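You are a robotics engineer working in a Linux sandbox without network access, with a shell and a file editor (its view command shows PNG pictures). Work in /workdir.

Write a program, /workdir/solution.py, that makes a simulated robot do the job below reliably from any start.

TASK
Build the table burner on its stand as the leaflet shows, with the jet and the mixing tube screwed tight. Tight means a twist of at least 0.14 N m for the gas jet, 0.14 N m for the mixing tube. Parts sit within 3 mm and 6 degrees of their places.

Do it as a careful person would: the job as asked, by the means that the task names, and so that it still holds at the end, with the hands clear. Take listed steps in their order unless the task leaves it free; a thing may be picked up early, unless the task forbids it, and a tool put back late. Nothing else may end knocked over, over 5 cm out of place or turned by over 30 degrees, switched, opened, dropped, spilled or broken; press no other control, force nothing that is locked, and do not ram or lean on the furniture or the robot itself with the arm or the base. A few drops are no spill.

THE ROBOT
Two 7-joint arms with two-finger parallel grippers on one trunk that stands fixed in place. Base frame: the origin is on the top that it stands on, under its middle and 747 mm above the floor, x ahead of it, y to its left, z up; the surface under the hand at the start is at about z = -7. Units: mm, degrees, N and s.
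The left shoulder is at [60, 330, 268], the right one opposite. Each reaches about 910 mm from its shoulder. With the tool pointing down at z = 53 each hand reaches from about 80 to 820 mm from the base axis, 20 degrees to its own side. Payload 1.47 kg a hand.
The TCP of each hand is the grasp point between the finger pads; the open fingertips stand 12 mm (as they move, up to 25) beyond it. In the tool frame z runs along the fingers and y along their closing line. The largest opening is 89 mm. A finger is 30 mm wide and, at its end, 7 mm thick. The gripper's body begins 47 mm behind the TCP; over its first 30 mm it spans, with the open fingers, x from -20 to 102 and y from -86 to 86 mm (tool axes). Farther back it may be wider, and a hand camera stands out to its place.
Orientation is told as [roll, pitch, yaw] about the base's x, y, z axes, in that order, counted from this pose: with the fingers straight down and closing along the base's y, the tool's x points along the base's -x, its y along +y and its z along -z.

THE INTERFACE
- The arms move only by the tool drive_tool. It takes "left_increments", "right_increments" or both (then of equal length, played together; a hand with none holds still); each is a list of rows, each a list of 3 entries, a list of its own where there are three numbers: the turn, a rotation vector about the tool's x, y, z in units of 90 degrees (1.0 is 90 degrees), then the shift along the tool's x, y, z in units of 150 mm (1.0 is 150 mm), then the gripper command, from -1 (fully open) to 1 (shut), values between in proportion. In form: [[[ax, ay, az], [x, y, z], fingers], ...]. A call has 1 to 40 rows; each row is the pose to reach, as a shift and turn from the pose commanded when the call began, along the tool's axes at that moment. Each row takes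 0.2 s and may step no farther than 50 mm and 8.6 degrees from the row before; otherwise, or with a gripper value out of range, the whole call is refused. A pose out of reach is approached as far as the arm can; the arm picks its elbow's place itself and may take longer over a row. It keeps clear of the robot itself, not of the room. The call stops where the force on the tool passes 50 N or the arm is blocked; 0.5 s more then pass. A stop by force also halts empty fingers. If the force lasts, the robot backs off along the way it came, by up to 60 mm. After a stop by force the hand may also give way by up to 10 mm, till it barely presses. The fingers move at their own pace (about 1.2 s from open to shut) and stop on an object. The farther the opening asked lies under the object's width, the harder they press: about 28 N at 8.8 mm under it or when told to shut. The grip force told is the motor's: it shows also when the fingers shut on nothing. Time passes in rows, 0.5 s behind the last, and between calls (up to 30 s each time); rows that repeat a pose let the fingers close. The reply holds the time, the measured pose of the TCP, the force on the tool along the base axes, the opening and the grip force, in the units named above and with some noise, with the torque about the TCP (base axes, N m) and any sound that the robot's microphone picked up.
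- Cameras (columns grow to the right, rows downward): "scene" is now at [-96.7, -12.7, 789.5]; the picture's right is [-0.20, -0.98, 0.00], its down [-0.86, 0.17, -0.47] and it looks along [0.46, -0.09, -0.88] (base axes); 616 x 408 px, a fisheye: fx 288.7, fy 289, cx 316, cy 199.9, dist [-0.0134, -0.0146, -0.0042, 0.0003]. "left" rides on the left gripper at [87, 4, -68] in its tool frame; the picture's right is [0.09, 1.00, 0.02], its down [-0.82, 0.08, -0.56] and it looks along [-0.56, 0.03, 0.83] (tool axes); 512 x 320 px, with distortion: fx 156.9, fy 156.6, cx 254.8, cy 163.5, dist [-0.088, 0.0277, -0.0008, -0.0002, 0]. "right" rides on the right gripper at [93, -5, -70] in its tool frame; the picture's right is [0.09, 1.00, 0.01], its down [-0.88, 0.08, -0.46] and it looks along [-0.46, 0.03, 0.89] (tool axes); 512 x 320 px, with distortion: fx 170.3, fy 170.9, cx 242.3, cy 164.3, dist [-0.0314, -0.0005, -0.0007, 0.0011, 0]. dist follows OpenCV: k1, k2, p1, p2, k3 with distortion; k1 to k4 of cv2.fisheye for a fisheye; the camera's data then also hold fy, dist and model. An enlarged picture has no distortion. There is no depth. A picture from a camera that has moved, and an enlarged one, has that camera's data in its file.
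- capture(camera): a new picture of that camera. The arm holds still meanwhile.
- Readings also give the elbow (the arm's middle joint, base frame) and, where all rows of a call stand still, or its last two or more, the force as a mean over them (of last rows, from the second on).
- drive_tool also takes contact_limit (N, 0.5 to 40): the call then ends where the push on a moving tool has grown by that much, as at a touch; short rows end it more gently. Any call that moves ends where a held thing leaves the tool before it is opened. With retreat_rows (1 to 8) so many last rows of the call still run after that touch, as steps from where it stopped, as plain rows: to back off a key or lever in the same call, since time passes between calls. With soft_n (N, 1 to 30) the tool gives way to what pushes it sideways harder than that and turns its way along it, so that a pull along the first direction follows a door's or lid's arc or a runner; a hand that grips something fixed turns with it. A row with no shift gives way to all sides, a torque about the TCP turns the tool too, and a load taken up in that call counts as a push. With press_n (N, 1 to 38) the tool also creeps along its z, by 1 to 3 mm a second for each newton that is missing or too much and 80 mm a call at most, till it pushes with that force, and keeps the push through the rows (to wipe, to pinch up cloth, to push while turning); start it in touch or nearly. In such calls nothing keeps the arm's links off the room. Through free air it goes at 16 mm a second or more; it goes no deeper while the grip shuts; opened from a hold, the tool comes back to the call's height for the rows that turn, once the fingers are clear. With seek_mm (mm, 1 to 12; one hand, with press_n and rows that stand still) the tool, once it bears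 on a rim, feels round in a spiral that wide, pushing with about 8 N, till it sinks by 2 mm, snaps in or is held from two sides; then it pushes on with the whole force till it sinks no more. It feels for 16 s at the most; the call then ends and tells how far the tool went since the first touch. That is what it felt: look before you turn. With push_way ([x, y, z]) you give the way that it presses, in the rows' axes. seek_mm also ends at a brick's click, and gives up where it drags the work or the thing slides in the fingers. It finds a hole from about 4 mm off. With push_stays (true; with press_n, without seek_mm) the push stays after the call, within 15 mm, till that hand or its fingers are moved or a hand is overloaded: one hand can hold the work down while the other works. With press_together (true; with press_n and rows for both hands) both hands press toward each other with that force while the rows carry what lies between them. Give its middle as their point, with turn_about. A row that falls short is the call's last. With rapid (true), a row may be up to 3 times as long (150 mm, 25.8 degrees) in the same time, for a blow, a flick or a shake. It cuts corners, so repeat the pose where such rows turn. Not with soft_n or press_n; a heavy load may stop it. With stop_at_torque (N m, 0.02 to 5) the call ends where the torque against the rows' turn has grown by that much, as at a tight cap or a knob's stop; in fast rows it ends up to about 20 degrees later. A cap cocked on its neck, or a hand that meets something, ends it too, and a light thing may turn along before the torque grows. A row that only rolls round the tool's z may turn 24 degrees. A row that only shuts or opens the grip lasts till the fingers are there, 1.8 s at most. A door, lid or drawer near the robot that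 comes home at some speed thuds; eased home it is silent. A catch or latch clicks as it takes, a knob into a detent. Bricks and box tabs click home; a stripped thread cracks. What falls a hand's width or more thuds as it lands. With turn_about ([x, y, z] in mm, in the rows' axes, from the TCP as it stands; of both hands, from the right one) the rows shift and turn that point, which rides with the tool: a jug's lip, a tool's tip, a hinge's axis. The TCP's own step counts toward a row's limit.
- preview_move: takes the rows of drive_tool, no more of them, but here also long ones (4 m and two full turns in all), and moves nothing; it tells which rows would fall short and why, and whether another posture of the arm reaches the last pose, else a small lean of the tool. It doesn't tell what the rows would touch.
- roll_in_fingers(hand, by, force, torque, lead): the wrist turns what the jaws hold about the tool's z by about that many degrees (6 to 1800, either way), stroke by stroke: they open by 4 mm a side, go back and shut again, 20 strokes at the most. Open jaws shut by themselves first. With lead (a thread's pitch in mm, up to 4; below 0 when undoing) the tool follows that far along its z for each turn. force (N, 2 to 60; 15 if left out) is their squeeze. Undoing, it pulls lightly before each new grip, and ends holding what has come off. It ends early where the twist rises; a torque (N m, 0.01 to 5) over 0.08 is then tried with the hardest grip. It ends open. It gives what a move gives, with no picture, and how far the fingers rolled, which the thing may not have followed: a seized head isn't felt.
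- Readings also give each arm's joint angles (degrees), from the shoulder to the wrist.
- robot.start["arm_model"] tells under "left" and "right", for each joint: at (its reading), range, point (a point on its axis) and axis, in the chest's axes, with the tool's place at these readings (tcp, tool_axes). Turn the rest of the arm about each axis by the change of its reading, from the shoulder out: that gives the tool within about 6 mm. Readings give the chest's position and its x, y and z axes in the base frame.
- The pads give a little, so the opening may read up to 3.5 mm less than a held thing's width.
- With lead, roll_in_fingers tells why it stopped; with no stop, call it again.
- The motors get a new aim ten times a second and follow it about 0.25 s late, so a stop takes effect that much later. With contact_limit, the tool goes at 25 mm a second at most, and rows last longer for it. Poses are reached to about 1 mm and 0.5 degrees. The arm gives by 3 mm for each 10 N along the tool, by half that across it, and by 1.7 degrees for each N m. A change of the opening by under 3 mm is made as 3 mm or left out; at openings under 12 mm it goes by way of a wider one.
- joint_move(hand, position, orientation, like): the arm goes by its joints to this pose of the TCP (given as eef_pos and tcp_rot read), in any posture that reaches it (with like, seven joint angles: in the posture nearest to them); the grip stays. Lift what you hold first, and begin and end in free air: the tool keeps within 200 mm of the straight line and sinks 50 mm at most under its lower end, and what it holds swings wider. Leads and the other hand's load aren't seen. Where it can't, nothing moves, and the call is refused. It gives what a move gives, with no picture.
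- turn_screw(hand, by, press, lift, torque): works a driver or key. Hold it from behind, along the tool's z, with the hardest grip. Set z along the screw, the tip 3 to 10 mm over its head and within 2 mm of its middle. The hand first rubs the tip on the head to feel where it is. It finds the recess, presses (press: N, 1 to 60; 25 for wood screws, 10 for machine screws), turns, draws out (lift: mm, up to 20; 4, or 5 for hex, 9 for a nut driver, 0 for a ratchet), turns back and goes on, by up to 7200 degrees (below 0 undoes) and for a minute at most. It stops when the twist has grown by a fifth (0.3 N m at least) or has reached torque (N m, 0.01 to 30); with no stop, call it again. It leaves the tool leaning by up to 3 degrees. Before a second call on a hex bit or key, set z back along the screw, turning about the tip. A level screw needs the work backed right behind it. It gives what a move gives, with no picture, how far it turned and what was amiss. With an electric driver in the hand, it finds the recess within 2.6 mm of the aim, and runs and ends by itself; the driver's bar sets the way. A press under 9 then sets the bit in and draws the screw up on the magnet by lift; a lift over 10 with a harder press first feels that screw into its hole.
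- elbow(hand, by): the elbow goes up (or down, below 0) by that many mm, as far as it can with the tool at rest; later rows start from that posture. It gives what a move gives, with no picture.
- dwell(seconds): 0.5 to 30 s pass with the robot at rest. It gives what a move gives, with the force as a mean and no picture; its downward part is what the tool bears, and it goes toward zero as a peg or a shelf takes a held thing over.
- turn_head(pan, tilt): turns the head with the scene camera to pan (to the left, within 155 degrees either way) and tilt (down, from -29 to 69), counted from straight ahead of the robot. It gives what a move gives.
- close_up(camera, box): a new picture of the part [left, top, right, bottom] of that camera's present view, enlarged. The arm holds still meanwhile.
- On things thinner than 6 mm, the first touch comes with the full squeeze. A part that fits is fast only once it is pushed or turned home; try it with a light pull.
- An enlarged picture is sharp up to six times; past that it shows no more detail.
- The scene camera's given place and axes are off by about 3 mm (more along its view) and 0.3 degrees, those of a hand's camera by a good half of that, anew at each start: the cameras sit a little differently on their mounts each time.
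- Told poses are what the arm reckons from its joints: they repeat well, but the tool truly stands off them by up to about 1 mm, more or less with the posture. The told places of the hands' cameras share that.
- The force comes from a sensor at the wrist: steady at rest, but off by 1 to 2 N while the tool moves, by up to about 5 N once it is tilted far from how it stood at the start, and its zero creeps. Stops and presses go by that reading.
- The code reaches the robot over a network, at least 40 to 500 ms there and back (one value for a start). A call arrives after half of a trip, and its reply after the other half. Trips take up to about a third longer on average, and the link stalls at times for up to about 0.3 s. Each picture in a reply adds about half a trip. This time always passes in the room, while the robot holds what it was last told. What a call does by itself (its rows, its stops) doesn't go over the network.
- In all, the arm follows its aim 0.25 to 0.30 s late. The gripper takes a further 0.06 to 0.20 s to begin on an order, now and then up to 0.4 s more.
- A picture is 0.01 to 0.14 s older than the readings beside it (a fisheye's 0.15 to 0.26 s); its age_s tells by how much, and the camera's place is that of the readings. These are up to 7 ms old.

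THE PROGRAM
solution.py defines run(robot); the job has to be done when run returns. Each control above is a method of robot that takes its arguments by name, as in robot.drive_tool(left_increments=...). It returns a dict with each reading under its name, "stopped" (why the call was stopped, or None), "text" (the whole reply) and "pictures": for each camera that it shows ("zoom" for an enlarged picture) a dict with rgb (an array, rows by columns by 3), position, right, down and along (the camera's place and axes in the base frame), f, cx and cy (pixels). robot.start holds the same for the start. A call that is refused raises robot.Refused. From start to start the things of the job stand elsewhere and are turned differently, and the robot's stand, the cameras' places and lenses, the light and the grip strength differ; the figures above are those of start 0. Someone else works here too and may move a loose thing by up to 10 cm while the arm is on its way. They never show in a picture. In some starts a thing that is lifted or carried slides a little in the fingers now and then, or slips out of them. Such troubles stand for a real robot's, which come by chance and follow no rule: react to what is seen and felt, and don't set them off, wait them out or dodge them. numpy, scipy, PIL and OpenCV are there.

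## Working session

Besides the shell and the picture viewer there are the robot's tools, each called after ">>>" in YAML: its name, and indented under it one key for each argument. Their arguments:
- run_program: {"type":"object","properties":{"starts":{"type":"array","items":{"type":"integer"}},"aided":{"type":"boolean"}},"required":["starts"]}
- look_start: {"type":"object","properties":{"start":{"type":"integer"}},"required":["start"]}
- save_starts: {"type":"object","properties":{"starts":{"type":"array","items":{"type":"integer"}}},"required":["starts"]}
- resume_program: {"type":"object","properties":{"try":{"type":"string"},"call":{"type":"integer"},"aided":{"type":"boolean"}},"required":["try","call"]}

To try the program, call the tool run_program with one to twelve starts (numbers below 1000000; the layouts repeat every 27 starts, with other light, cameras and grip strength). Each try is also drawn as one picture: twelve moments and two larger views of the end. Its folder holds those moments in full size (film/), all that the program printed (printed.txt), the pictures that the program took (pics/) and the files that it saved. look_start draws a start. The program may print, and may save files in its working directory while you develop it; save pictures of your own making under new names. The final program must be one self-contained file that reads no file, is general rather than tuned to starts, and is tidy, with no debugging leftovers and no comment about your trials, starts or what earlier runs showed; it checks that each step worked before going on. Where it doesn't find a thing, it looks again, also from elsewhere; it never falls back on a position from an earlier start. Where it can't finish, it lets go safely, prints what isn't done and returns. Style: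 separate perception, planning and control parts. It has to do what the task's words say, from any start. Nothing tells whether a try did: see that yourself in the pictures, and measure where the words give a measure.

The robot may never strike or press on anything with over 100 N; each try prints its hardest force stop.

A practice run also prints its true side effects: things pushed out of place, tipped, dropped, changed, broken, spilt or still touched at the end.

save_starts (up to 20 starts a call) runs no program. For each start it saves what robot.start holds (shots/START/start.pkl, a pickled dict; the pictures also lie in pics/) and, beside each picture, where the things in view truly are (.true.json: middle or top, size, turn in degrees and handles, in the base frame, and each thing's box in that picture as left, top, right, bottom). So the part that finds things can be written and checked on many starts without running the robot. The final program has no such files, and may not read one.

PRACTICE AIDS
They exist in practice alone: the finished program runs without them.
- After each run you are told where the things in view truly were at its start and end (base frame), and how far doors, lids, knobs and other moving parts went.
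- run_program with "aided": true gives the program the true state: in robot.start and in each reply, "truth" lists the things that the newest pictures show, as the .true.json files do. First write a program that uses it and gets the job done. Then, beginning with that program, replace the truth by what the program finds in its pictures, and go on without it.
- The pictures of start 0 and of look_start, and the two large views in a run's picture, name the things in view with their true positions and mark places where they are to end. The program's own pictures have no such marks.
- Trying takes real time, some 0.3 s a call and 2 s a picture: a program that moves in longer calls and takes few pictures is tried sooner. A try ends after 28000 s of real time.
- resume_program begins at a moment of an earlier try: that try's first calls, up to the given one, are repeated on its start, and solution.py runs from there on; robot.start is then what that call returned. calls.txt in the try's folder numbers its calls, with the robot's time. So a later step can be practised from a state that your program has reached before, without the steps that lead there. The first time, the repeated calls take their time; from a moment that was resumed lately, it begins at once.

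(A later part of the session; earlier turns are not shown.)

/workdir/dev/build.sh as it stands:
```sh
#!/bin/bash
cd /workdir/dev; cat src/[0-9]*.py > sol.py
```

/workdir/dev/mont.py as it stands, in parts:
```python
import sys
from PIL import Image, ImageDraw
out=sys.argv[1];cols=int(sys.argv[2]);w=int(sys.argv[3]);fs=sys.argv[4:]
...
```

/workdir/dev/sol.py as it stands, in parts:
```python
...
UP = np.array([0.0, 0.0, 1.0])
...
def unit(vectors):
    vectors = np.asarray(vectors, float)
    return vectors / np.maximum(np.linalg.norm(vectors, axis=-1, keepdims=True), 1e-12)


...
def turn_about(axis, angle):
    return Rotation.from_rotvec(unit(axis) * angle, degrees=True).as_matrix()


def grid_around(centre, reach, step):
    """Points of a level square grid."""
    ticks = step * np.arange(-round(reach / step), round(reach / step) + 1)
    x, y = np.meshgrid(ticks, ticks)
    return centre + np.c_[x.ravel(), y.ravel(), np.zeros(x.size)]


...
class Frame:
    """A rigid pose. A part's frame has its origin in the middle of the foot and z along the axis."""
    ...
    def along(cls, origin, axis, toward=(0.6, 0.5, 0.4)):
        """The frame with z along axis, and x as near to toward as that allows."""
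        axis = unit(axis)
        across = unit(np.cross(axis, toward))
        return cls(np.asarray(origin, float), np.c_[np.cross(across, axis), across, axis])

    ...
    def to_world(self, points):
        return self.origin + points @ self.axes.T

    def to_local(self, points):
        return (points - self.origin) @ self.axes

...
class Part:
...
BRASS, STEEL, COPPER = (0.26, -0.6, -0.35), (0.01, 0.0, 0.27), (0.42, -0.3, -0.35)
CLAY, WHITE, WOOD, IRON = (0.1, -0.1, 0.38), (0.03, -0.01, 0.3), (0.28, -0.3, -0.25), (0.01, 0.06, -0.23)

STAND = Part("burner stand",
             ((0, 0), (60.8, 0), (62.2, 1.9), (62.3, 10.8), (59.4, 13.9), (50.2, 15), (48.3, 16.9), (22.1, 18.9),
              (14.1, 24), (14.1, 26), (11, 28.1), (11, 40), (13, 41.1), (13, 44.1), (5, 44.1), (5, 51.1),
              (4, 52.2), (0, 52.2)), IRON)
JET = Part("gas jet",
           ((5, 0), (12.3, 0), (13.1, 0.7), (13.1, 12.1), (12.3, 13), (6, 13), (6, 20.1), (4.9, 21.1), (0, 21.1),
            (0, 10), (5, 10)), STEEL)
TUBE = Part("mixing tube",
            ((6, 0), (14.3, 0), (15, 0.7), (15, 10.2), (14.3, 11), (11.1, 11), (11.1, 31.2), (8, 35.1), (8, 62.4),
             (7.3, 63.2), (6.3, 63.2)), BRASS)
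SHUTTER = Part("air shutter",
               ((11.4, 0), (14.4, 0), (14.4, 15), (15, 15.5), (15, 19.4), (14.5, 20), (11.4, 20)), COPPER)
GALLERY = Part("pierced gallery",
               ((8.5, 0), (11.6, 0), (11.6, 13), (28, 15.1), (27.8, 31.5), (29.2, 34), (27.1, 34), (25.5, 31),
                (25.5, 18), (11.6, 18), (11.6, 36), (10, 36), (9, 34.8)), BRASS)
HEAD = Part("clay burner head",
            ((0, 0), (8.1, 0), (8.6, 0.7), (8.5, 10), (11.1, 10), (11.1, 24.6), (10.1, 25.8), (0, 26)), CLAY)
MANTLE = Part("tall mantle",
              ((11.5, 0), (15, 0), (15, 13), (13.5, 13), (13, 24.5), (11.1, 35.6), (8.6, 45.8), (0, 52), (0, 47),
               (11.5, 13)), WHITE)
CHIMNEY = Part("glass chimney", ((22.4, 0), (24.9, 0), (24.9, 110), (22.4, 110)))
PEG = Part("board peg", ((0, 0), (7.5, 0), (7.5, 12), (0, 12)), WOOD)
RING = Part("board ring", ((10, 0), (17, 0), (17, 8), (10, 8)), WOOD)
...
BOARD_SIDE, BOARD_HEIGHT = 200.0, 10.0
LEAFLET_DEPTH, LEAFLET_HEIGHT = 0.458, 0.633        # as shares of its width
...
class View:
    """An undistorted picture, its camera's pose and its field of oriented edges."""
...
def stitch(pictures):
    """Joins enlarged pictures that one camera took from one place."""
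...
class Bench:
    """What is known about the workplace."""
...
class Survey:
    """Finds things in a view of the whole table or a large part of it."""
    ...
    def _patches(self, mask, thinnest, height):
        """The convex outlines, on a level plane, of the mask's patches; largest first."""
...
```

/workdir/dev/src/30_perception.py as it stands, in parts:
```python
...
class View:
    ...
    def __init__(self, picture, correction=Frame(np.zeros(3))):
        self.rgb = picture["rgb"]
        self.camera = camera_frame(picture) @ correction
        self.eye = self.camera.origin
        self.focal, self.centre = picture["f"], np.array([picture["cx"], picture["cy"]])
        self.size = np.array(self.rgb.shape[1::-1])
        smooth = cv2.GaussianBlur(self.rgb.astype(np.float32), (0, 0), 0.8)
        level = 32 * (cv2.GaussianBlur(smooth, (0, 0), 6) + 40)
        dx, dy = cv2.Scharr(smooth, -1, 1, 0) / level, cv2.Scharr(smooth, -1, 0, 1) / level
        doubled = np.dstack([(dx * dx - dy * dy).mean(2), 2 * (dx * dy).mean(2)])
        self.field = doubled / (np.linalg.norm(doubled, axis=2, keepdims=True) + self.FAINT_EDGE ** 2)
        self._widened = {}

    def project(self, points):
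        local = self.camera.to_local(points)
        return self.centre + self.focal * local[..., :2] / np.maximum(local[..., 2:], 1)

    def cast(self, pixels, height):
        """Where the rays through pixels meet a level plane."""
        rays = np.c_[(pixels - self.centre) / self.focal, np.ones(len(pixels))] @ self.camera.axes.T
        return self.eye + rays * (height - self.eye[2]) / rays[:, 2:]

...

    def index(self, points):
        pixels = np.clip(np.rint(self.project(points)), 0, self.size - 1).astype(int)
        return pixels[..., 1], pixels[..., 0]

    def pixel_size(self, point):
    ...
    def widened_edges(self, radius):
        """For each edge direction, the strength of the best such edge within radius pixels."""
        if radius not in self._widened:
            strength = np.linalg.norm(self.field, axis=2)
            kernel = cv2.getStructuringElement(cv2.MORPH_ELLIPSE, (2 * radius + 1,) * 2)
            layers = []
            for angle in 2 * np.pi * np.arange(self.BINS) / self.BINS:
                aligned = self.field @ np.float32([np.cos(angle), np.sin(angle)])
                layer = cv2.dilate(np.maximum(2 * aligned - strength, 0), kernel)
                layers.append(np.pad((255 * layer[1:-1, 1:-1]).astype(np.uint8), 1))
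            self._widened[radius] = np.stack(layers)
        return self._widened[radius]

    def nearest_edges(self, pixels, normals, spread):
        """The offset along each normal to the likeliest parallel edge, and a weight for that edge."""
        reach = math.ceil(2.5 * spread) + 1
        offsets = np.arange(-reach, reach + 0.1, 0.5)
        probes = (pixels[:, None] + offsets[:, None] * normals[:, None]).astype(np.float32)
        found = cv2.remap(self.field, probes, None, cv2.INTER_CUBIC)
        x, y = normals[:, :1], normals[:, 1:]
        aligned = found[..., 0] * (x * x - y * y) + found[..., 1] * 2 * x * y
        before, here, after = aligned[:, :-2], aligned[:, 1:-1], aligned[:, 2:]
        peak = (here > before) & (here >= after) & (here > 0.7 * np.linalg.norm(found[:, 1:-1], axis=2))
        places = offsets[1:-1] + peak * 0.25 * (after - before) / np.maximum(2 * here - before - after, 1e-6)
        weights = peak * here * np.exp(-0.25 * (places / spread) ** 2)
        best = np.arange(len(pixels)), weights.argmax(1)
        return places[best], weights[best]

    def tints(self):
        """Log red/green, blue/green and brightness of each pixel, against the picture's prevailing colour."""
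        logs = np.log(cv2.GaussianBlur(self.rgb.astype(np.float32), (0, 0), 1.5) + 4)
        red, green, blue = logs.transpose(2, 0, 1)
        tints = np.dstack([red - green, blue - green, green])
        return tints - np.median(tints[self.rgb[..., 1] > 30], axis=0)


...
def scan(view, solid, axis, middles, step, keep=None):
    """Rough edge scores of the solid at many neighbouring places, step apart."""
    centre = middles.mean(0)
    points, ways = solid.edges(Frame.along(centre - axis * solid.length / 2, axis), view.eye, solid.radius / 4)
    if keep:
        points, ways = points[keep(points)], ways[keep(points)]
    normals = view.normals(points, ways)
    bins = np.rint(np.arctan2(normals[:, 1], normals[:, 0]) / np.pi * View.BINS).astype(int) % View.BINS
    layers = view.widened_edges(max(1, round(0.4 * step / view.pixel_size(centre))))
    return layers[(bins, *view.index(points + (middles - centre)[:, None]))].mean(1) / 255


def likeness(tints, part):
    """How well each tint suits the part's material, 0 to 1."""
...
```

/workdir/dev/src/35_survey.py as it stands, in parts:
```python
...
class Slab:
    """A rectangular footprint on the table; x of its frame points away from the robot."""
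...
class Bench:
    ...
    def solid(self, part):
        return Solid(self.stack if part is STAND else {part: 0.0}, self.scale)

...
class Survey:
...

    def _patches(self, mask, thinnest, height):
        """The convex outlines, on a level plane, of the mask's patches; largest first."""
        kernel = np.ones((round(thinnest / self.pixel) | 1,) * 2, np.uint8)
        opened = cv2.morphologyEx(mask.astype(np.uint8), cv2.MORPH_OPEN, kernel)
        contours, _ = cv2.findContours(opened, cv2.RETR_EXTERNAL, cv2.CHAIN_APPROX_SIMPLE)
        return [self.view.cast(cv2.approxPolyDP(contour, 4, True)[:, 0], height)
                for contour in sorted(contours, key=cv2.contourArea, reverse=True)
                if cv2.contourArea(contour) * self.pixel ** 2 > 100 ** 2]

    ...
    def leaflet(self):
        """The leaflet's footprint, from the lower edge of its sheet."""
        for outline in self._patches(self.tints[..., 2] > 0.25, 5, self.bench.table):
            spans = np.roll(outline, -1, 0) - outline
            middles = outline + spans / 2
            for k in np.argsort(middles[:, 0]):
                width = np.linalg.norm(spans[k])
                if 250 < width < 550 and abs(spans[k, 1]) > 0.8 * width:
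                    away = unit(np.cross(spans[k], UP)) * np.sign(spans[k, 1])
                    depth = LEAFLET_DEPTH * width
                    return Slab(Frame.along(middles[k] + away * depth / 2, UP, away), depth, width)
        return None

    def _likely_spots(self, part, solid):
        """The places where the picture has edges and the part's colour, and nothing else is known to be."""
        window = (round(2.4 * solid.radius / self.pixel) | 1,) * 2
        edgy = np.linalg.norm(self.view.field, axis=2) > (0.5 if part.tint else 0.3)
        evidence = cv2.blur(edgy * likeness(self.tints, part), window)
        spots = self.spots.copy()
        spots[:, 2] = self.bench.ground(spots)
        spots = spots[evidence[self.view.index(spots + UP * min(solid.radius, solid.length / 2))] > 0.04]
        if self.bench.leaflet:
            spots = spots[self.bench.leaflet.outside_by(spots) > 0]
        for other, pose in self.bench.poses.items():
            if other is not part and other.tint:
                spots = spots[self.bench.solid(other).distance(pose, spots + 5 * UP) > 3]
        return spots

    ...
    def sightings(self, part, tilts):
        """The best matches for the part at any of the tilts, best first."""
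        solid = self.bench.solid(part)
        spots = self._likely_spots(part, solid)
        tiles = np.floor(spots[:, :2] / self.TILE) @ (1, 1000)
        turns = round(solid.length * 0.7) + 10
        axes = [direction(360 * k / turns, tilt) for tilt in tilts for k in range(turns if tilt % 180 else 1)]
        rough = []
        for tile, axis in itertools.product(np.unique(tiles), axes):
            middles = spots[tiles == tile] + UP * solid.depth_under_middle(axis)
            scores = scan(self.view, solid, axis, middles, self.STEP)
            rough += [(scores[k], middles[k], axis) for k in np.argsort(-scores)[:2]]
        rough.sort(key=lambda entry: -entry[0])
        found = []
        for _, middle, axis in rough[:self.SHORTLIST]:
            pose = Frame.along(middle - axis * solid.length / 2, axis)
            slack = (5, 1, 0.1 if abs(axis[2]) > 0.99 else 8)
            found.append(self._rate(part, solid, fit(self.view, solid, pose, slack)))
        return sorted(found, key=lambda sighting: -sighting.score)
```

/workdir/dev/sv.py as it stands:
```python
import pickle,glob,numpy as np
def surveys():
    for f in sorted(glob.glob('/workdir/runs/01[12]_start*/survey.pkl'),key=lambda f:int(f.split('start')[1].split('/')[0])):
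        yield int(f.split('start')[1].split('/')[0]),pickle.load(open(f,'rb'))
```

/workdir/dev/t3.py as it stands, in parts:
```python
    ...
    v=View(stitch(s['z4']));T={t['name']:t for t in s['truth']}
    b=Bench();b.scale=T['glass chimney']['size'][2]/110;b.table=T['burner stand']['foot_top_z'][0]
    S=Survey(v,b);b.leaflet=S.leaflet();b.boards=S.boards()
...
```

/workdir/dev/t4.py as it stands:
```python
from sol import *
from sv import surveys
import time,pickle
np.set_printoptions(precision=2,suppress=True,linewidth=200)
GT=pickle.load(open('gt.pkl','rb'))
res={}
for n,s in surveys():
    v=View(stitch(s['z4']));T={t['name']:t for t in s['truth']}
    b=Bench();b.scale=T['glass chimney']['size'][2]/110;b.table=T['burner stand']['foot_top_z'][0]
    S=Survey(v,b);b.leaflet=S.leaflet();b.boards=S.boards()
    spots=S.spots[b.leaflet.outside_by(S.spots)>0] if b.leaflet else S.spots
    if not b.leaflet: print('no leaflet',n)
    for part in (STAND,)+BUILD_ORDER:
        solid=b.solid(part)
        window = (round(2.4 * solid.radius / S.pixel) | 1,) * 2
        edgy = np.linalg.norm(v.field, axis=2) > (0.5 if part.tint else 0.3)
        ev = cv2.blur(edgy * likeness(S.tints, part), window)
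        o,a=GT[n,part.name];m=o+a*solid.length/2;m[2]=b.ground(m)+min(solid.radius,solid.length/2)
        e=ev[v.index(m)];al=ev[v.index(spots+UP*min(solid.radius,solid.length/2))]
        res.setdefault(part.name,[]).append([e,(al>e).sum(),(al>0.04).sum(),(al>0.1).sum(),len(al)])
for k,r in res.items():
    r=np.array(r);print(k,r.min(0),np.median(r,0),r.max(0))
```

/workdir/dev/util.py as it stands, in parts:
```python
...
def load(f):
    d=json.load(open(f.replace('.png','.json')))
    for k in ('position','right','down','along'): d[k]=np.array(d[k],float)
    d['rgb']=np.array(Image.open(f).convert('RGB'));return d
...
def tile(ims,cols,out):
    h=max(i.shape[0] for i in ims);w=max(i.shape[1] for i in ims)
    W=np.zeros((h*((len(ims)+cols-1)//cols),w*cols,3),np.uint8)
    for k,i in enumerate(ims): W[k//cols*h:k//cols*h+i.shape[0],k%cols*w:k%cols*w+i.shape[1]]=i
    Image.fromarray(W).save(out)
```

View /workdir/pics/a.png

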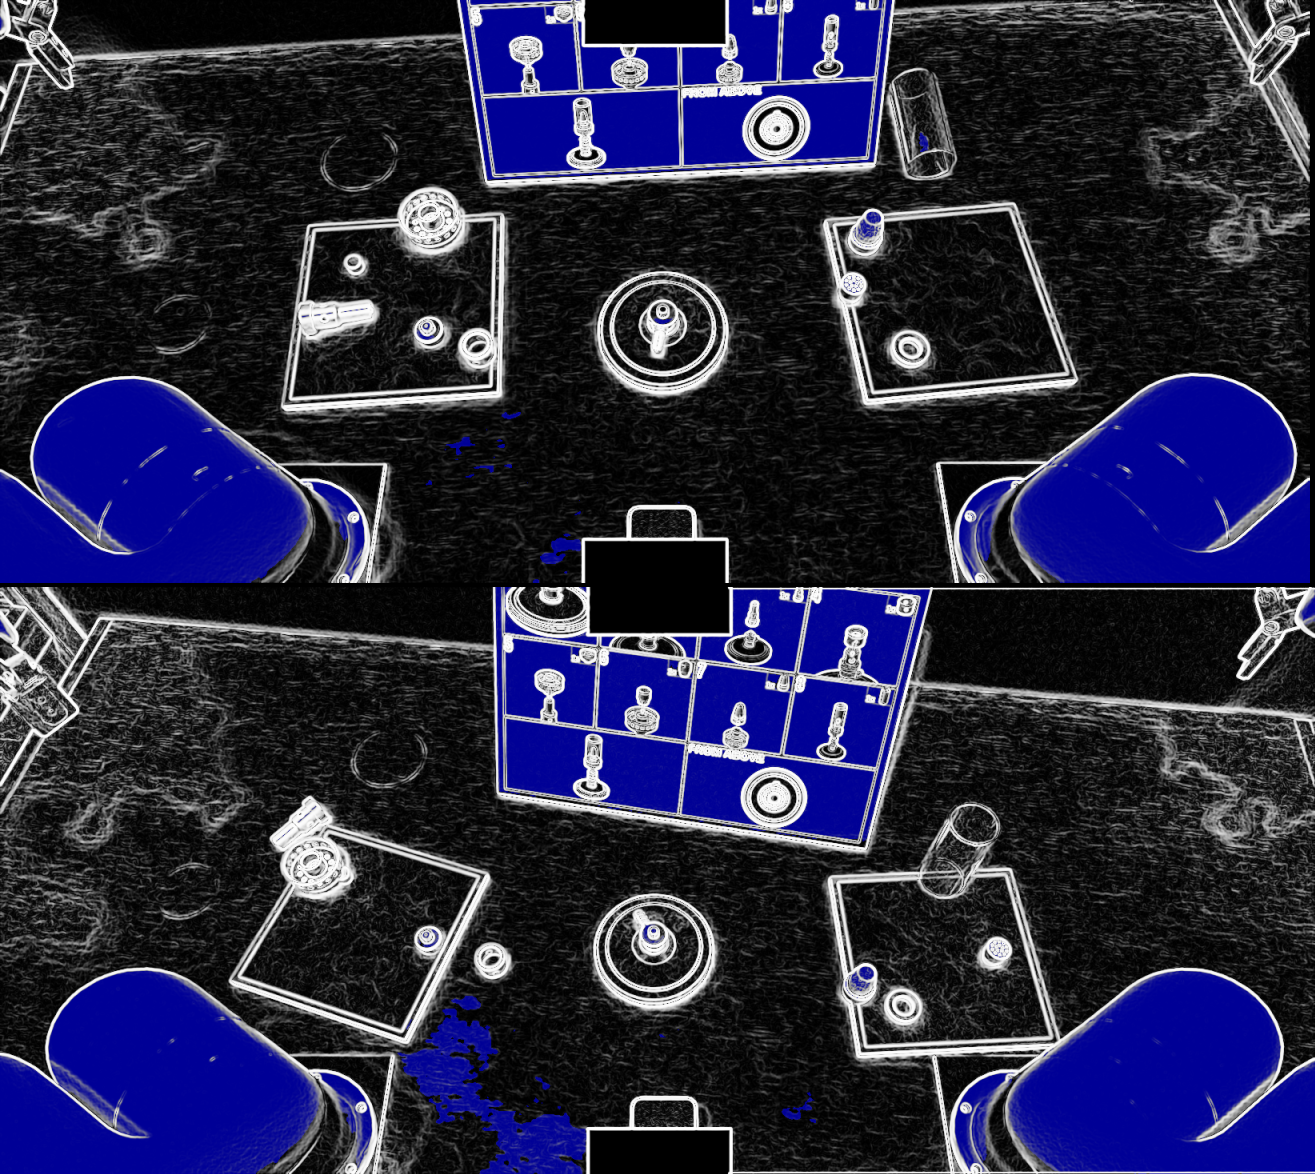

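```bash
cd /workdir/dev && python3 - <<'E'
s=open('src/30_perception.py').read()
s=s.replace("""        self.field = doubled / (np.linalg.norm(doubled, axis=2, keepdims=True) + self.FAINT_EDGE ** 2)
        self._widened = {}
""","""        contrast = np.sqrt(np.linalg.norm(doubled, axis=2)) + 1e-6
        self.field = doubled / contrast[..., None]
        self.ridges = self.edge_strength(contrast) * (contrast > 0.8 * cv2.dilate(contrast, np.ones((3, 3))))
        self._widened = {}

    def edge_strength(self, contrast):
        return contrast ** 2 / (contrast ** 2 + self.FAINT_EDGE ** 2)
""")
s=s.replace("""            strength = np.linalg.norm(self.field, axis=2)
""","""            ways = unit(self.field).astype(np.float32)
""").replace("""                aligned = self.field @ np.float32([np.cos(angle), np.sin(angle)])
                layer = cv2.dilate(np.maximum(2 * aligned - strength, 0), kernel)
""","""                aligned = ways @ np.float32([np.cos(angle), np.sin(angle)])
                layer = cv2.dilate(self.ridges * np.clip(4 * aligned - 2.7, 0, 1), kernel)
""").replace("weights = peak * here * np.exp","weights = peak * self.edge_strength(here) * np.exp")
s=s.replace("""        pixels = np.clip(np.rint(self.project(points)), 0, self.size - 1).astype(int)
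        return pixels[..., 1], pixels[..., 0]
""","""        \"\"\"The rows and columns of the points' pixels; with shifts, one line of them for each shift.\"\"\"
        local = np.float32(self.camera.to_local(points).T)
        if shifts is not None:
            local = local[:, None] + np.float32(shifts @ self.camera.axes).T[..., None]
        gain = np.float32(self.focal) / np.maximum(local[2], 1)
        return tuple(np.clip(local[k] * gain + np.float32(self.centre[k] + 0.5), 0, int(self.size[k]) - 1).astype(int)
                     for k in (1, 0))
""").replace("def index(self, points):","def index(self, points, shifts=None):").replace("view.index(points + (middles - centre)[:, None])","view.index(points, middles - centre)")
open('src/30_perception.py','w').write(s)
s=open('src/35_survey.py').read()
s=s.replace("""        opened = cv2.morphologyEx(mask.astype(np.uint8), cv2.MORPH_OPEN, kernel)
""","""        closed = cv2.morphologyEx(mask.astype(np.uint8), cv2.MORPH_CLOSE, kernel)
        opened = cv2.morphologyEx(closed, cv2.MORPH_OPEN, kernel)
""").replace("self.tints[..., 2] > 0.25, 5,","self.tints[..., 2] > 0.28, 6,")
s=s.replace("""        edgy = np.linalg.norm(self.view.field, axis=2) > (0.5 if part.tint else 0.3)
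        evidence = cv2.blur(edgy * likeness(self.tints, part), window)
""","""        edges = self.view.ridges * likeness(self.tints, part) if part.tint else np.float32(self.view.ridges > 0.2)
        evidence = cv2.blur(edges, window)
""").replace("""        spots = spots[evidence[self.view.index(spots + UP * min(solid.radius, solid.length / 2))] > 0.04]
""","").replace("""        for other, pose in self.bench.poses.items():
            if other is not part""","""        strengths = evidence[self.view.index(spots + UP * min(solid.radius, solid.length / 2))]
        spots = spots[np.argsort(-strengths)[:5000 if part.tint else 40000]]
        for other, pose in self.bench.poses.items():
            if other is not part""")
open('src/35_survey.py','w').write(s)
s=open('t4.py').read()
s=s.replace("""        edgy = np.linalg.norm(v.field, axis=2) > (0.5 if part.tint else 0.3)
        ev = cv2.blur(edgy * likeness(S.tints, part), window)""","""        ev = cv2.blur(v.ridges * likeness(S.tints, part) if part.tint else np.float32(v.ridges > 0.2), window)""")
open('t4.py','w').write(s)
E
./build.sh; export OMP_NUM_THREADS=1 OPENBLAS_NUM_THREADS=1; python3 t2.py | grep -v max & python3 t4.py; wait
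```

```text
no leaflet 10
no leaflet 47
burner stand [     0.06     33.     4281.        0.   119201.  ] [     0.08     84.     7584.5       0.   123406.  ] [     0.09    330.    23033.        0.   134908.  ]
gas jet [     0.08      2.    12064.      611.   119201.  ] [     0.12    797.5   17398.5    2247.5  123406.  ] [     0.17   8586.    26429.     4630.   134908.  ]
mixing tube [     0.05     47.     1309.      209.   119201.  ] [     0.1    440.    2509.     420.5 123406. ] [     0.16   1388.     4817.      757.   134908.  ]
air shutter [     0.06      0.      170.        0.   119201.  ] [     0.08      8.      856.5       0.   123406.  ] [     0.12    326.     2773.      229.   134908.  ]
pierced gallery [     0.07      1.     1001.        0.   119201.  ] [     0.09     27.     1485.        0.   123406.  ] [     0.12    159.     2786.      260.   134908.  ]
clay burner head [     0.06      0.     3039.       29.   119201.  ] [     0.13     32.5    4879.      220.   123406.  ] [     0.2   2857.   12607.     503.  134908. ]
tall mantle [     0.11      0.    10310.      309.   119201.  ] [     0.14    108.5   15277.5    1117.   123406.  ] [     0.17    486.    24449.     3289.   134908.  ]
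glass chimney [     0.18     64.    72067.    41407.   119201.  ] [     0.25   3904.   102842.    60812.5  123406.  ] [     0.31  14522.   120487.    93223.   134908.  ]
burner stand
  min [ 0.74  0.73 -5.54 -5.93 -8.84 -0.02  0.02 -0.42  0.56]
  med [ 0.83  0.8   1.7  -0.86 -4.94  0.01  0.06 -0.23  0.67]
gas jet
  min [ 0.75  0.67 -7.57 -6.3  -1.54 -0.03 -0.05  0.15  0.61]
  med [ 0.82  0.73 -0.41 -0.72 -0.46  0.01  0.    0.27  0.74]
mixing tube
  min [ 0.41  0.43 -7.34 -6.26 -2.18  0.14 -0.88 -0.72  0.36]
  med [ 0.51  0.58  0.24 -0.88 -1.    0.21 -0.59 -0.35  0.52]
air shutter
  min [ 0.71  0.72 -6.65 -5.87 -2.8   0.26 -0.51 -0.77  0.3 ]
  med [ 0.85  0.78  0.85 -0.6  -1.64  0.34 -0.21 -0.35  0.47]
pierced gallery
  min [ 0.49  0.49 -8.48 -5.36 -5.95  0.2  -0.89 -0.96  0.39]
  med [ 0.76  0.7   1.   -0.4  -2.39  0.3  -0.56 -0.48  0.51]
clay burner head
  min [ 0.59  0.51 -7.98 -5.74 -0.32  0.03 -0.18  0.18  0.45]
  med [ 0.82  0.74 -0.01 -0.54  0.19  0.09 -0.09  0.37  0.62]
tall mantle
  min [ 0.73  0.64 -8.81 -5.78 -1.3   0.   -0.06  0.09  0.63]
  med [ 0.85  0.78  0.52 -0.68 -0.09  0.03 -0.01  0.19  0.69]
glass chimney
  min [ 0.33  0.29 -6.66 -5.41 -5.54 -0.14 -0.05 -0.53  1.  ]
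  med [ 0.55  0.51  0.95 -0.8  -2.58 -0.06 -0.01 -0.25  1.  ]
```

```bash
cd /workdir/dev && python3 - <<'E'
from sol import *
import pickle,glob,json
np.set_printoptions(precision=2,suppress=True,linewidth=200)
for f in ('011_start10','012_start47'):
    s=pickle.load(open(f'../runs/{f}/survey.pkl','rb'));v=View(stitch(s['z4']));S=Survey(v,Bench())
    for o in S._patches(S.tints[...,2]>0.28,6,-5): print(np.round(o[:,:2]).astype(int).tolist())
R={};sc=[]
for n in range(40):
    T={}
    for f in glob.glob(f'../shots/{n}/pics/*.true.json'):
        d=json.load(open(f));d=d if isinstance(d,list) else d.get('things',d)
        for t in d: T[t['name']]=t
    if 'burner stand' not in T: continue
    k=T['burner stand']['size'][0]/124;sc.append(k)
    for a,t in T.items(): R.setdefault(a,[]).append(np.array(t['size'])/k)
print(np.array(sc))
for a,r in R.items(): print(a,len(r),np.mean(r,0),np.std(r,0))
E
```

```text
[[140, 630], [38, 592], [39, 369], [68, 338], [95, 327], [127, 341], [217, 471], [237, 518], [238, 546], [231, 571], [216, 592], [197, 605], [159, 606], [117, 582]]
[[200, -618], [221, -604], [239, -573], [243, -541], [235, -508], [131, -349], [103, -333], [81, -334], [67, -340], [39, -365], [40, -588], [133, -622], [76, -533], [74, -522], [82, -528], [119, -585], [138, -607], [170, -621]]
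[[773, 258], [495, 197], [499, 102], [521, 107], [535, 93], [587, 103], [622, 97], [622, 91], [608, 89], [602, 80], [541, 78], [524, 60], [502, 61], [512, -114], [539, -102], [566, -101], [611, -126], [607, -25], [629, -25], [630, -72], [652, -72], [664, -83], [690, -80], [690, 25], [674, 27], [660, 11], [637, 12], [617, 24], [616, 42], [644, 58], [659, 58], [672, 46], [687, 47], [690, 93], [736, 101], [731, 142], [744, 144], [747, 135], [773, 136]]
[[773, -94], [715, -92], [706, -99], [664, -99], [658, -106], [633, -105], [634, -129], [609, -127], [610, -162], [581, -183], [552, -181], [515, -161], [520, -252], [774, -307], [774, -298], [760, -297], [756, -259], [774, -259], [773, -178], [752, -172], [750, -124], [762, -125], [763, -138], [773, -140]]
[[784, 224], [462, 187], [450, 103], [466, 103], [474, 89], [534, 92], [538, 76], [532, 70], [473, 73], [461, 60], [440, 58], [429, -2], [431, -23], [423, -29], [414, -96], [456, -91], [493, -117], [509, -27], [529, -28], [522, -72], [541, -75], [547, -83], [578, -88], [586, -101], [515, -102], [512, -121], [489, -121], [483, -152], [458, -168], [430, -165], [403, -146], [395, -231], [784, -359], [784, -283], [775, -280], [784, -216], [756, -209], [760, -159], [784, -159], [784, -97], [697, -92], [704, -111], [727, -109], [756, -117], [760, -127], [718, -128], [703, -121], [681, -140], [660, -140], [645, -118], [637, -116], [639, -100], [667, -80], [695, -83], [695, -21], [660, -32], [653, -58], [623, -48], [628, -8], [656, -8], [668, 66], [645, 69], [651, 113], [685, 114], [679, 68], [695, 67], [693, 143], [703, 170], [741, 205], [784, 204]]
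[[142, 646], [32, 605], [32, 374], [71, 334], [93, 327], [115, 331], [113, 324], [91, 305], [87, 295], [74, 292], [70, 285], [43, 280], [44, 274], [61, 269], [91, 276], [112, 292], [124, 315], [126, 344], [212, 470], [232, 514], [229, 563], [205, 596], [189, 604], [162, 606], [120, 589]]
[[114, -336], [90, -328], [70, -331], [31, -367], [31, -597], [137, -636], [126, -612], [69, -525], [68, -516], [73, -518], [123, -593], [157, -611], [183, -610], [207, -599], [230, -565], [231, -522], [219, -487], [123, -349], [123, -344], [117, -342]]
[1.06 1.04 1.04 1.01 0.98 1.04 1.02 1.02 0.97 1.01 1.06 1.06 0.98 0.95 1.05 0.99 0.95 0.94 1.04 0.94 0.98 1.07 1.07 1.06 0.99 0.94 1.02 1.06 1.04 1.04 1.01 0.98 1.04 1.02 1.02 0.97 1.01 1.06 1.06
 0.98]
burner stand 40 [124.   124.    51.96] [0.   0.   0.32]
air shutter 40 [29.48 29.48 19.91] [0.31 0.31 0.3 ]
pierced gallery 40 [57.92 57.92 35.91] [0.35 0.35 0.29]
clay burner head 40 [21.96 21.96 26.  ] [0.31 0.31 0.3 ]
tall mantle 40 [29.94 29.94 51.96] [0.27 0.27 0.32]
glass chimney 40 [ 49.58  49.58 110.  ] [0.32 0.32 0.36]
gas jet 40 [26.   26.   20.93] [0.3  0.3  0.31]
mixing tube 40 [29.94 29.94 63.04] [0.27 0.27 0.37]
table burner parts board 40 [199.93 199.93  18.77] [0.48 0.48 1.62]
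table burner leaflet 40 [417.89 191.56 264.07] [25.49 11.77 16.01]
```

```bash
cd /workdir/dev && python3 - <<'E'
import re
s=open('src/20_catalog.py').read()
a=s.index('STAND = Part');b=s.index('PEG = Part')
s=s[:a]+'''STAND = Part("burner stand",
             ((0, 0), (60.5, 0), (62, 2), (62, 11), (59, 14), (50, 15), (48, 17), (22, 19), (14, 24), (14, 26),
              (11, 28), (11, 40), (13, 41), (13, 44), (5, 44), (5, 51), (4, 52), (0, 52)), IRON)
JET = Part("gas jet",
           ((5, 0), (12.2, 0), (13, 0.8), (13, 12.2), (12.2, 13), (6, 13), (6, 20), (5, 21), (0, 21), (0, 10),
            (5, 10)), STEEL)
TUBE = Part("mixing tube",
            ((6, 0), (14.2, 0), (15, 0.8), (15, 10.2), (14.2, 11), (11, 11), (11, 31), (8, 35), (8, 62.2),
             (7.2, 63), (6.3, 63)), BRASS)
SHUTTER = Part("air shutter",
               ((11.4, 0), (14.3, 0), (14.3, 15), (14.8, 15.5), (14.8, 19.4), (14.3, 20), (11.4, 20)), COPPER)
GALLERY = Part("pierced gallery",
               ((8.4, 0), (11.5, 0), (11.5, 13), (27.8, 15.5), (27.8, 31.5), (29, 34), (27, 34), (25.4, 31),
                (25.4, 18), (11.5, 18), (11.5, 36), (10, 36), (9, 34.8)), BRASS)
HEAD = Part("clay burner head",
            ((0, 0), (8, 0), (8.5, 0.7), (8.5, 10), (11, 10), (11, 24.7), (10, 26), (0, 26)), CLAY)
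MANTLE = Part("tall mantle",
              ((11.5, 0), (15, 0), (15, 13), (13.5, 13), (13, 24.5), (11, 35.5), (8.6, 45.6), (0, 52), (0, 47),
               (11.5, 13)), WHITE)
CHIMNEY = Part("glass chimney", ((22.3, 0), (24.8, 0), (24.8, 110), (22.3, 110)))
'''+s[b:]
open('src/20_catalog.py','w').write(s)
E
./build.sh; python3 - <<'E'
from sol import *
from sv import surveys
np.set_printoptions(precision=2,suppress=True,linewidth=200)
for n,s in surveys():
    v=View(stitch(s['z4']));T={t['name']:t for t in s['truth']};t=v.tints();L=T['table burner leaflet']
    F=Frame(np.r_[L['centre'][:2],-5],turn_about(UP,L['yaw']+90));w,d=L['size'][:2]
    P=lambda x0,x1:F.to_world(np.array([(x-d/2,y,0) for x in range(x0,x1,4) for y in np.arange(-w/2+15,w/2-15,4)]))
    inn=t[v.index(P(15,100))][:,2];out=t[v.index(P(-60,-15))][:,2]
    fs=[]
    for B in [b for b in s['truth'] if 'board' in b['name']][-2:]:
        g=t[v.index(grid_around(np.array(B['centre'],float),55,3))];fs+=list(np.percentile(g[:,1]-g[:,0],[15,50]))
    print(n,np.percentile(inn,[30,50,90]),np.percentile(out,[50,95]),np.array(fs),np.percentile((t[...,1]-t[...,0])[v.index(P(-60,-15))],[50,90]))
E
```

```text
0 [0.44 0.46 0.47] [0.07 0.14] [0.24 0.32 0.28 0.37] [0.   0.01]
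1 [0.58 0.6  0.61] [0.05 0.12] [0.24 0.33 0.3  0.36] [-0.  0.]
3 [0.32 0.35 0.37] [0.02 0.07] [0.27 0.36 0.33 0.43] [0.   0.01]
4 [0.43 0.47 0.48] [0.05 0.11] [ 0.09  0.3  -0.62  0.29] [0.   0.01]
5 [0.52 0.54 0.55] [0.06 0.14] [0.28 0.38 0.33 0.42] [0.   0.01]
6 [0.46 0.5  0.51] [0.04 0.09] [0.21 0.26 0.25 0.29] [-0.01 -0.  ]
7 [0.61 0.62 0.63] [0.06 0.12] [0.21 0.31 0.14 0.35] [0.   0.01]
8 [0.47 0.5  0.5 ] [0.   0.05] [0.22 0.28 0.27 0.34] [-0.  0.]
9 [0.48 0.49 0.51] [0.01 0.09] [0.29 0.34 0.32 0.41] [-0.    0.01]
10 [0.24 0.31 0.32] [0.07 0.12] [0.31 0.37 0.26 0.42] [-0.  0.]
11 [0.48 0.49 0.5 ] [0.08 0.15] [0.28 0.34 0.27 0.31] [-0.01  0.  ]
13 [0.5  0.51 0.52] [0.01 0.1 ] [0.29 0.37 0.16 0.4 ] [0.   0.01]
42 [0.41 0.43 0.43] [0.04 0.1 ] [0.33 0.42 0.33 0.44] [0.   0.01]
43 [0.57 0.61 0.62] [0.03 0.08] [ 0.25  0.3  -0.52  0.32] [-0.  0.]
45 [0.58 0.6  0.62] [0.09 0.14] [0.29 0.35 0.31 0.38] [0.01 0.01]
46 [0.42 0.45 0.46] [0.05 0.12] [-0.61  0.33  0.27  0.33] [-0.    0.01]
47 [0.29 0.31 0.32] [0.08 0.14] [0.26 0.32 0.27 0.35] [0.01 0.01]
49 [0.34 0.35 0.35] [0.1  0.15] [0.04 0.36 0.18 0.35] [0.   0.01]
50 [0.46 0.47 0.48] [0.04 0.12] [0.22 0.28 0.24 0.3 ] [0.   0.01]
51 [0.45 0.49 0.5 ] [0.09 0.14] [0.25 0.3  0.24 0.32] [0.   0.01]
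52 [0.3  0.35 0.36] [0.08 0.12] [-0.63  0.36  0.32  0.42] [0.01 0.01]
53 [0.38 0.44 0.45] [0.06 0.12] [-0.3   0.36  0.33  0.4 ] [-0.    0.01]
```

```bash
cd /workdir/dev && python3 - <<'E'
s=open('src/35_survey.py').read()
a=s.index('    def _patches');b=s.index('    def _likely_spots')
s=s[:a]+'''    def _patches(self, mask, height):
        """The convex outlines, on a level plane, of the mask's large patches; largest first."""
        kernel = np.ones((round(14 / self.pixel) | 1,) * 2, np.uint8)
        mask = cv2.medianBlur(mask.astype(np.uint8), 5)
        mask = cv2.morphologyEx(cv2.morphologyEx(mask, cv2.MORPH_CLOSE, kernel), cv2.MORPH_OPEN, kernel)
        contours, _ = cv2.findContours(mask, cv2.RETR_EXTERNAL, cv2.CHAIN_APPROX_SIMPLE)
        return [self.view.cast(cv2.approxPolyDP(cv2.convexHull(contour), 6, True)[:, 0], height)
                for contour in sorted(contours, key=cv2.contourArea, reverse=True)
                if cv2.contourArea(contour) * self.pixel ** 2 > 100 ** 2]

    def boards(self):
        felt = self.tints[..., 1] - self.tints[..., 0] > 0.15
        side, found = BOARD_SIDE * self.bench.scale, []
        for outline in self._patches(felt, self.bench.table + BOARD_HEIGHT)[:2]:
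            centre, _, angle = cv2.minAreaRect(outline[:, :2].astype(np.float32))
            found.append(Slab(Frame(np.r_[centre, self.bench.table], turn_about(UP, angle)), side, side))
        return found

    def leaflet(self):
        """The leaflet's footprint, from the lower edge of its bright sheet at the back of the table."""
        back = self.spots[(self.spots[:, 0] > self.REGION[0][1] - 120) & (abs(self.spots[:, 1]) < 200)]
        paper = np.percentile(self.tints[self.view.index(back)][:, 2], 75)
        for outline in self._patches(self.tints[..., 2] > 0.7 * paper, self.bench.table):
            spans = np.roll(outline, -1, 0) - outline
            middles = outline + spans / 2
            for k in np.flatnonzero(middles[:, 0] < outline[:, 0].mean()):
                width = np.linalg.norm(spans[k])
                if 250 < width < 550 and abs(spans[k, 1]) > 0.9 * width and middles[k, 0] > 300:
                    away = unit(np.cross(spans[k], UP)) * np.sign(spans[k, 1])
                    front = Frame.along(middles[k], UP, away)
                    corners = front.to_local(outline)
                    ends = corners[corners[:, 0] < 25, 1]
                    width = np.ptp(ends)
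                    centre = front.to_world(np.array([LEAFLET_DEPTH * width, ends.min() + ends.max(), 0]) / 2)
                    return Slab(Frame(centre, front.axes), LEAFLET_DEPTH * width, width)
        return None

'''+s[b:]
s=s.replace("[:5000 if part.tint else 40000]","[:count]").replace("def _likely_spots(self, part, solid):","def _likely_spots(self, part, solid, count):")
s=s.replace("""        spots = self._likely_spots(part, solid)
        tiles = np.floor(spots[:, :2] / self.TILE) @ (1, 1000)
""","").replace("""        rough = []
""","""        spots = self._likely_spots(part, solid, 4000 if part.tint and len(axes) > 1 else 25000)
        tiles = np.floor(spots[:, :2] / self.TILE) @ (1, 1000)
        rough = []
""")
open('src/35_survey.py','w').write(s)
s=open('t3.py').read()
s=s.replace("for n,s in surveys():","import sys\nfor n,s in itertools.islice(surveys(),int(sys.argv[1]),None,2):").replace("b.scale=T['glass chimney']['size'][2]/110","b.scale=T['burner stand']['size'][0]/124")
open('t3.py','w').write(s)
E
./build.sh; export OMP_NUM_THREADS=1 OPENBLAS_NUM_THREADS=1; python3 t2.py >/dev/null; (timeout 500 python3 -u t3.py 0 > o0.txt &  timeout 500 python3 -u t3.py 1 > o1.txt; wait); cat o0.txt o1.txt
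```

```text
0 leaf (array([ 6., -0.]), -1, -1) boards [(2, 0), (3, 0)]
3 leaf (array([9., 1.]), -2, 0) boards [(2, 1), (1, 0)]
    mixing tube [3.   0.26 0.29 0.21 2.02] [631.52 134.5   17.19] [ 0.93  0.31 -0.19] gt [370.   147.17  26.88] [-0.23 -0.94 -0.24]
    gas jet [3.   0.74 0.71 0.22 1.24] [261.33  94.94  19.42] [ 0. -0. -1.] gt [265.23  95.94  -1.83] [0. 0. 1.]
5 leaf (array([ 5., -0.]), -2, -1) boards [(1, -1), (2, -1)]
    air shutter [5.   0.7  0.71 0.21 0.55] [287.47  71.73  20.47] [ 0.  0. -1.] gt [288.34  71.84  -2.11] [-0.  0.  1.]
7 leaf (array([-1., -2.]), -5, 0) boards [(6, 0), (5, 0)]
9 leaf (array([2., 3.]), -4, 0) boards [(2, 0), (207, 27)]
11 leaf (array([2., 2.]), -4, 0) boards [(5, 1), (3, 0)]
42 leaf (array([ 4., 14.]), -28, -1) boards [(3, 0), (2, -1)]
45 leaf (array([3., 1.]), -3, -1) boards [(4, 1), (3, 0)]
    air shutter [45.    0.54  0.63  0.21  0.51] [190.85 227.24  12.29] [ 0.  0. -1.] gt [190.9  227.29  -8.62] [-0.  0.  1.]
    glass chimney [45.    0.46  0.44  0.21  8.46] [203.73 -67.7   29.23] [-0.1 -1.   0. ] gt [ 363.38 -220.75    0.26] [-0.01  0.    1.  ]
47 leaf (array([ 5., -1.]), -1, -1) boards [(266, -16), (266, 31)]
    air shutter [47.    0.71  0.71  0.19  0.51] [237.62 172.88  15.86] [ 0.  0. -1.] gt [237.7  172.93  -3.95] [-0. -0.  1.]
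50 leaf (array([ 5., -0.]), -3, 0) boards [(2, -1), (359, -42)]
    air shutter [50.    0.59  0.6   0.2   0.44] [340.01  62.43  13.59] [ 0. -0. -1.] gt [339.93  62.34  -7.42] [-0.  0.  1.]
52 leaf (array([9., 2.]), 2, -1) boards [(1, 0), (1, 0)]
burner stand [0.37 0.  ]
  true  [0.82 0.73 0.74 0.75 0.82 0.77 0.82 0.86 0.83 0.79 0.84]
  false [0.2  0.1  0.14 0.07 0.1  0.17 0.1  0.09 0.21 0.2  0.17]
pierced gallery [0.24 1.29]
  true  [0.71 0.56 0.68 0.61 0.72 0.64 0.46 0.7  0.56 0.7  0.74]
  false [0.49 0.37 0.42 0.38 0.44 0.37 0.24 0.48 0.42 0.45 0.33]
mixing tube [0.22 2.16]
  true  [0.48 0.26 0.47 0.58 0.48 0.42 0.47 0.61 0.57 0.38 0.45]
  false [0.34 0.29 0.29 0.29 0.32 0.24 0.25 0.31 0.25 0.32 0.29]
board ring [0.17 0.  ]
  true  [0.64 0.71 0.73 0.67 0.59 0.55 0.69 0.58 0.74 0.64 0.77]
  false [0.22 0.28 0.32 0.2  0.22 0.21 0.25 0.38 0.43 0.38 0.28]
air shutter [0.2  0.52]
  true  [0.75 0.7  0.7  0.62 0.61 0.68 0.76 0.54 0.71 0.59 0.64]
  false [0.43 0.44 0.71 0.43 0.46 0.45 0.6  0.63 0.71 0.6  0.43]
tall mantle [0.19 5.18]
  true  [0.81 0.73 0.77 0.68 0.75 0.69 0.83 0.76 0.69 0.65 0.75]
  false [0.44 0.42 0.41 0.44 0.47 0.42 0.52 0.48 0.48 0.43 0.53]
clay burner head [0.2  1.48]
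  true  [0.73 0.73 0.66 0.7  0.75 0.62 0.69 0.74 0.62 0.61 0.71]
  false [0.49 0.52 0.49 0.43 0.51 0.46 0.46 0.47 0.41 0.37 0.51]
gas jet [0.21 1.23]
  true  [0.67 0.74 0.69 0.63 0.7  0.7  0.74 0.75 0.7  0.72 0.73]
  false [0.5  0.71 0.66 0.57 0.66 0.63 0.69 0.66 0.61 0.65 0.68]
board peg [0.17 0.  ]
  true  [0.69 0.6  0.64 0.6  0.39 0.53 0.7  0.66 0.44 0.56 0.68]
  false [0.27 0.27 0.27 0.28 0.33 0.25 0.41 0.4  0.33 0.27 0.45]
glass chimney [0.21 8.36]
  true  [0.55 0.46 0.57 0.45 0.57 0.56 0.41 0.46 0.51 0.55 0.56]
  false [0.38 0.36 0.36 0.41 0.42 0.32 0.35 0.44 0.26 0.42 0.38]
1 leaf (array([ 5., -1.]), -1, 0) boards [(2, -1), (3, 0)]
4 leaf (array([9., 2.]), 1, 0) boards [(257, 2), (235, -10)]
    mixing tube [4.   0.   0.4  0.21 2.3 ] [254.15 102.25  60.34] [-0. -0. -1.] gt [323.95 130.07  14.96] [0.45 0.88 0.18]
6 leaf (array([3., 2.]), -3, 0) boards [(6, 0), (3, 0)]
8 leaf (array([7., 2.]), -2, 0) boards [(357, 37), (336, 35)]
    gas jet [8.   0.58 0.58 0.2  1.02] [279.71 152.91  19.71] [ 0. -0. -1.] gt [278.88 152.58   9.15] [0. 0. 1.]
10 leaf (array([12.,  1.]), 3, 0) boards [(3, -2), (1, 0)]
13 leaf (array([4., 0.]), -3, -1) boards [(3, 1), (3, 0)]
    gas jet [13.    0.72  0.69  0.2   1.09] [293.81 250.39  23.06] [ 0.  0. -1.] gt [297.18 252.61   4.22] [-0. -0.  1.]
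43 leaf (array([8., 1.]), 2, 0) boards [(2, -1), (1, 0)]
    gas jet [43.    0.66  0.65  0.21  1.05] [351.18 117.64  13.45] [ 0.  0. -1.] gt [355.4  118.73  -6.26] [-0. -0.  1.]
    glass chimney [43.    0.26  0.36  0.22  7.65] [ 226.4  -214.6    24.07] [-0.05 -1.    0.06] gt [ 102.12 -129.67   14.93] [ 0.76 -0.65 -0.  ]
46 leaf (array([2., 1.]), -2, 0) boards [(6, 0), (5, 1)]
    glass chimney [46.    0.3   0.35  0.21  7.65] [ 268.71 -143.89   32.99] [-0.03 -1.   -0.02] gt [400.9  -10.38  28.1 ] [-0.34 -0.94 -0.06]
49 leaf (array([5., 0.]), -2, -1) boards [(1, -1), (2, 0)]
51 leaf (array([12., -1.]), 3, 0) boards [(2, 1), (8, 1)]
    air shutter [51.    0.59  0.64  0.21  0.49] [257.83 142.39  17.21] [ 0.  0. -1.] gt [258.06 142.49  -2.94] [-0. -0.  1.]
53 leaf (array([15.,  0.]), 5, 0) boards [(4, 0), (4, 1)]
    gas jet [53.    0.6   0.59  0.22  1.23] [319.91 208.38  24.29] [ 0.  0. -1.] gt [324.26 210.62   3.04] [-0. -0.  1.]
burner stand [0.37 0.  ]
  true  [0.8  0.8  0.76 0.75 0.8  0.78 0.72 0.67 0.84 0.76 0.72]
  false [0.09 0.18 0.16 0.17 0.08 0.12 0.14 0.08 0.21 0.09 0.24]
pierced gallery [0.24 1.19]
  true  [0.59 0.71 0.64 0.52 0.65 0.42 0.67 0.63 0.53 0.59 0.57]
  false [0.3  0.51 0.47 0.39 0.39 0.26 0.42 0.47 0.35 0.46 0.4 ]
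mixing tube [0.22 2.  ]
  true  [0.65 0.   0.59 0.38 0.48 0.52 0.54 0.54 0.52 0.56 0.52]
  false [0.32 0.4  0.35 0.27 0.22 0.2  0.32 0.27 0.22 0.36 0.25]
board ring [0.16 0.  ]
  true  [0.55 0.69 0.51 0.78 0.66 0.61 0.69 0.48 0.52 0.71 0.65]
  false [0.27 0.32 0.32 0.24 0.22 0.21 0.24 0.22 0.2  0.43 0.22]
air shutter [0.2 0.5]
  true  [0.69 0.57 0.7  0.66 0.71 0.67 0.73 0.62 0.66 0.59 0.64]
  false [0.65 0.47 0.47 0.48 0.44 0.47 0.51 0.4  0.44 0.64 0.45]
tall mantle [0.19 4.91]
  true  [0.8  0.72 0.71 0.74 0.8  0.68 0.61 0.69 0.76 0.74 0.65]
  false [0.43 0.54 0.42 0.42 0.5  0.34 0.48 0.37 0.52 0.53 0.41]
clay burner head [0.19 1.39]
  true  [0.66 0.61 0.64 0.59 0.69 0.52 0.68 0.66 0.67 0.58 0.57]
  false [0.48 0.41 0.46 0.46 0.47 0.34 0.45 0.41 0.49 0.47 0.38]
gas jet [0.21 1.17]
  true  [0.66 0.73 0.71 0.58 0.7  0.72 0.66 0.66 0.74 0.59 0.6 ]
  false [0.6  0.64 0.65 0.58 0.66 0.69 0.65 0.58 0.65 0.51 0.59]
board peg [0.17 0.  ]
  true  [0.59 0.64 0.49 0.67 0.6  0.65 0.61 0.34 0.51 0.67 0.57]
  false [0.24 0.37 0.41 0.23 0.25 0.21 0.35 0.3  0.28 0.38 0.29]
glass chimney [0.22 8.24]
  true  [0.55 0.49 0.33 0.45 0.35 0.49 0.26 0.3  0.52 0.5  0.56]
  false [0.29 0.43 0.27 0.41 0.25 0.41 0.36 0.35 0.38 0.42 0.42]
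```

```bash
cd /workdir/dev && python3 - <<'E'
from sol import *
from util import *
import pickle
ims=[]
for f in ('012_start43','012_start46','011_start6','011_start3','012_start42','011_start9'):
    s=pickle.load(open(f'../runs/{f}/survey.pkl','rb'));v=View(stitch(s['z4']));t=v.tints()
    g=np.clip(64-(t[...,0]+t[...,1])*1500,0,255);g=np.maximum(g,0)
    im=np.dstack([np.maximum(g*.5,v.ridges*255),g,g*.5])[:,v.size[0]//2-150:v.size[0]//2+650]
    ims+=[cv2.resize(im.astype(np.uint8),None,fx=.7,fy=.7,interpolation=cv2.INTER_AREA)]
tile(ims,3,'../pics/a.png')
E
```

```text
(no output)
```

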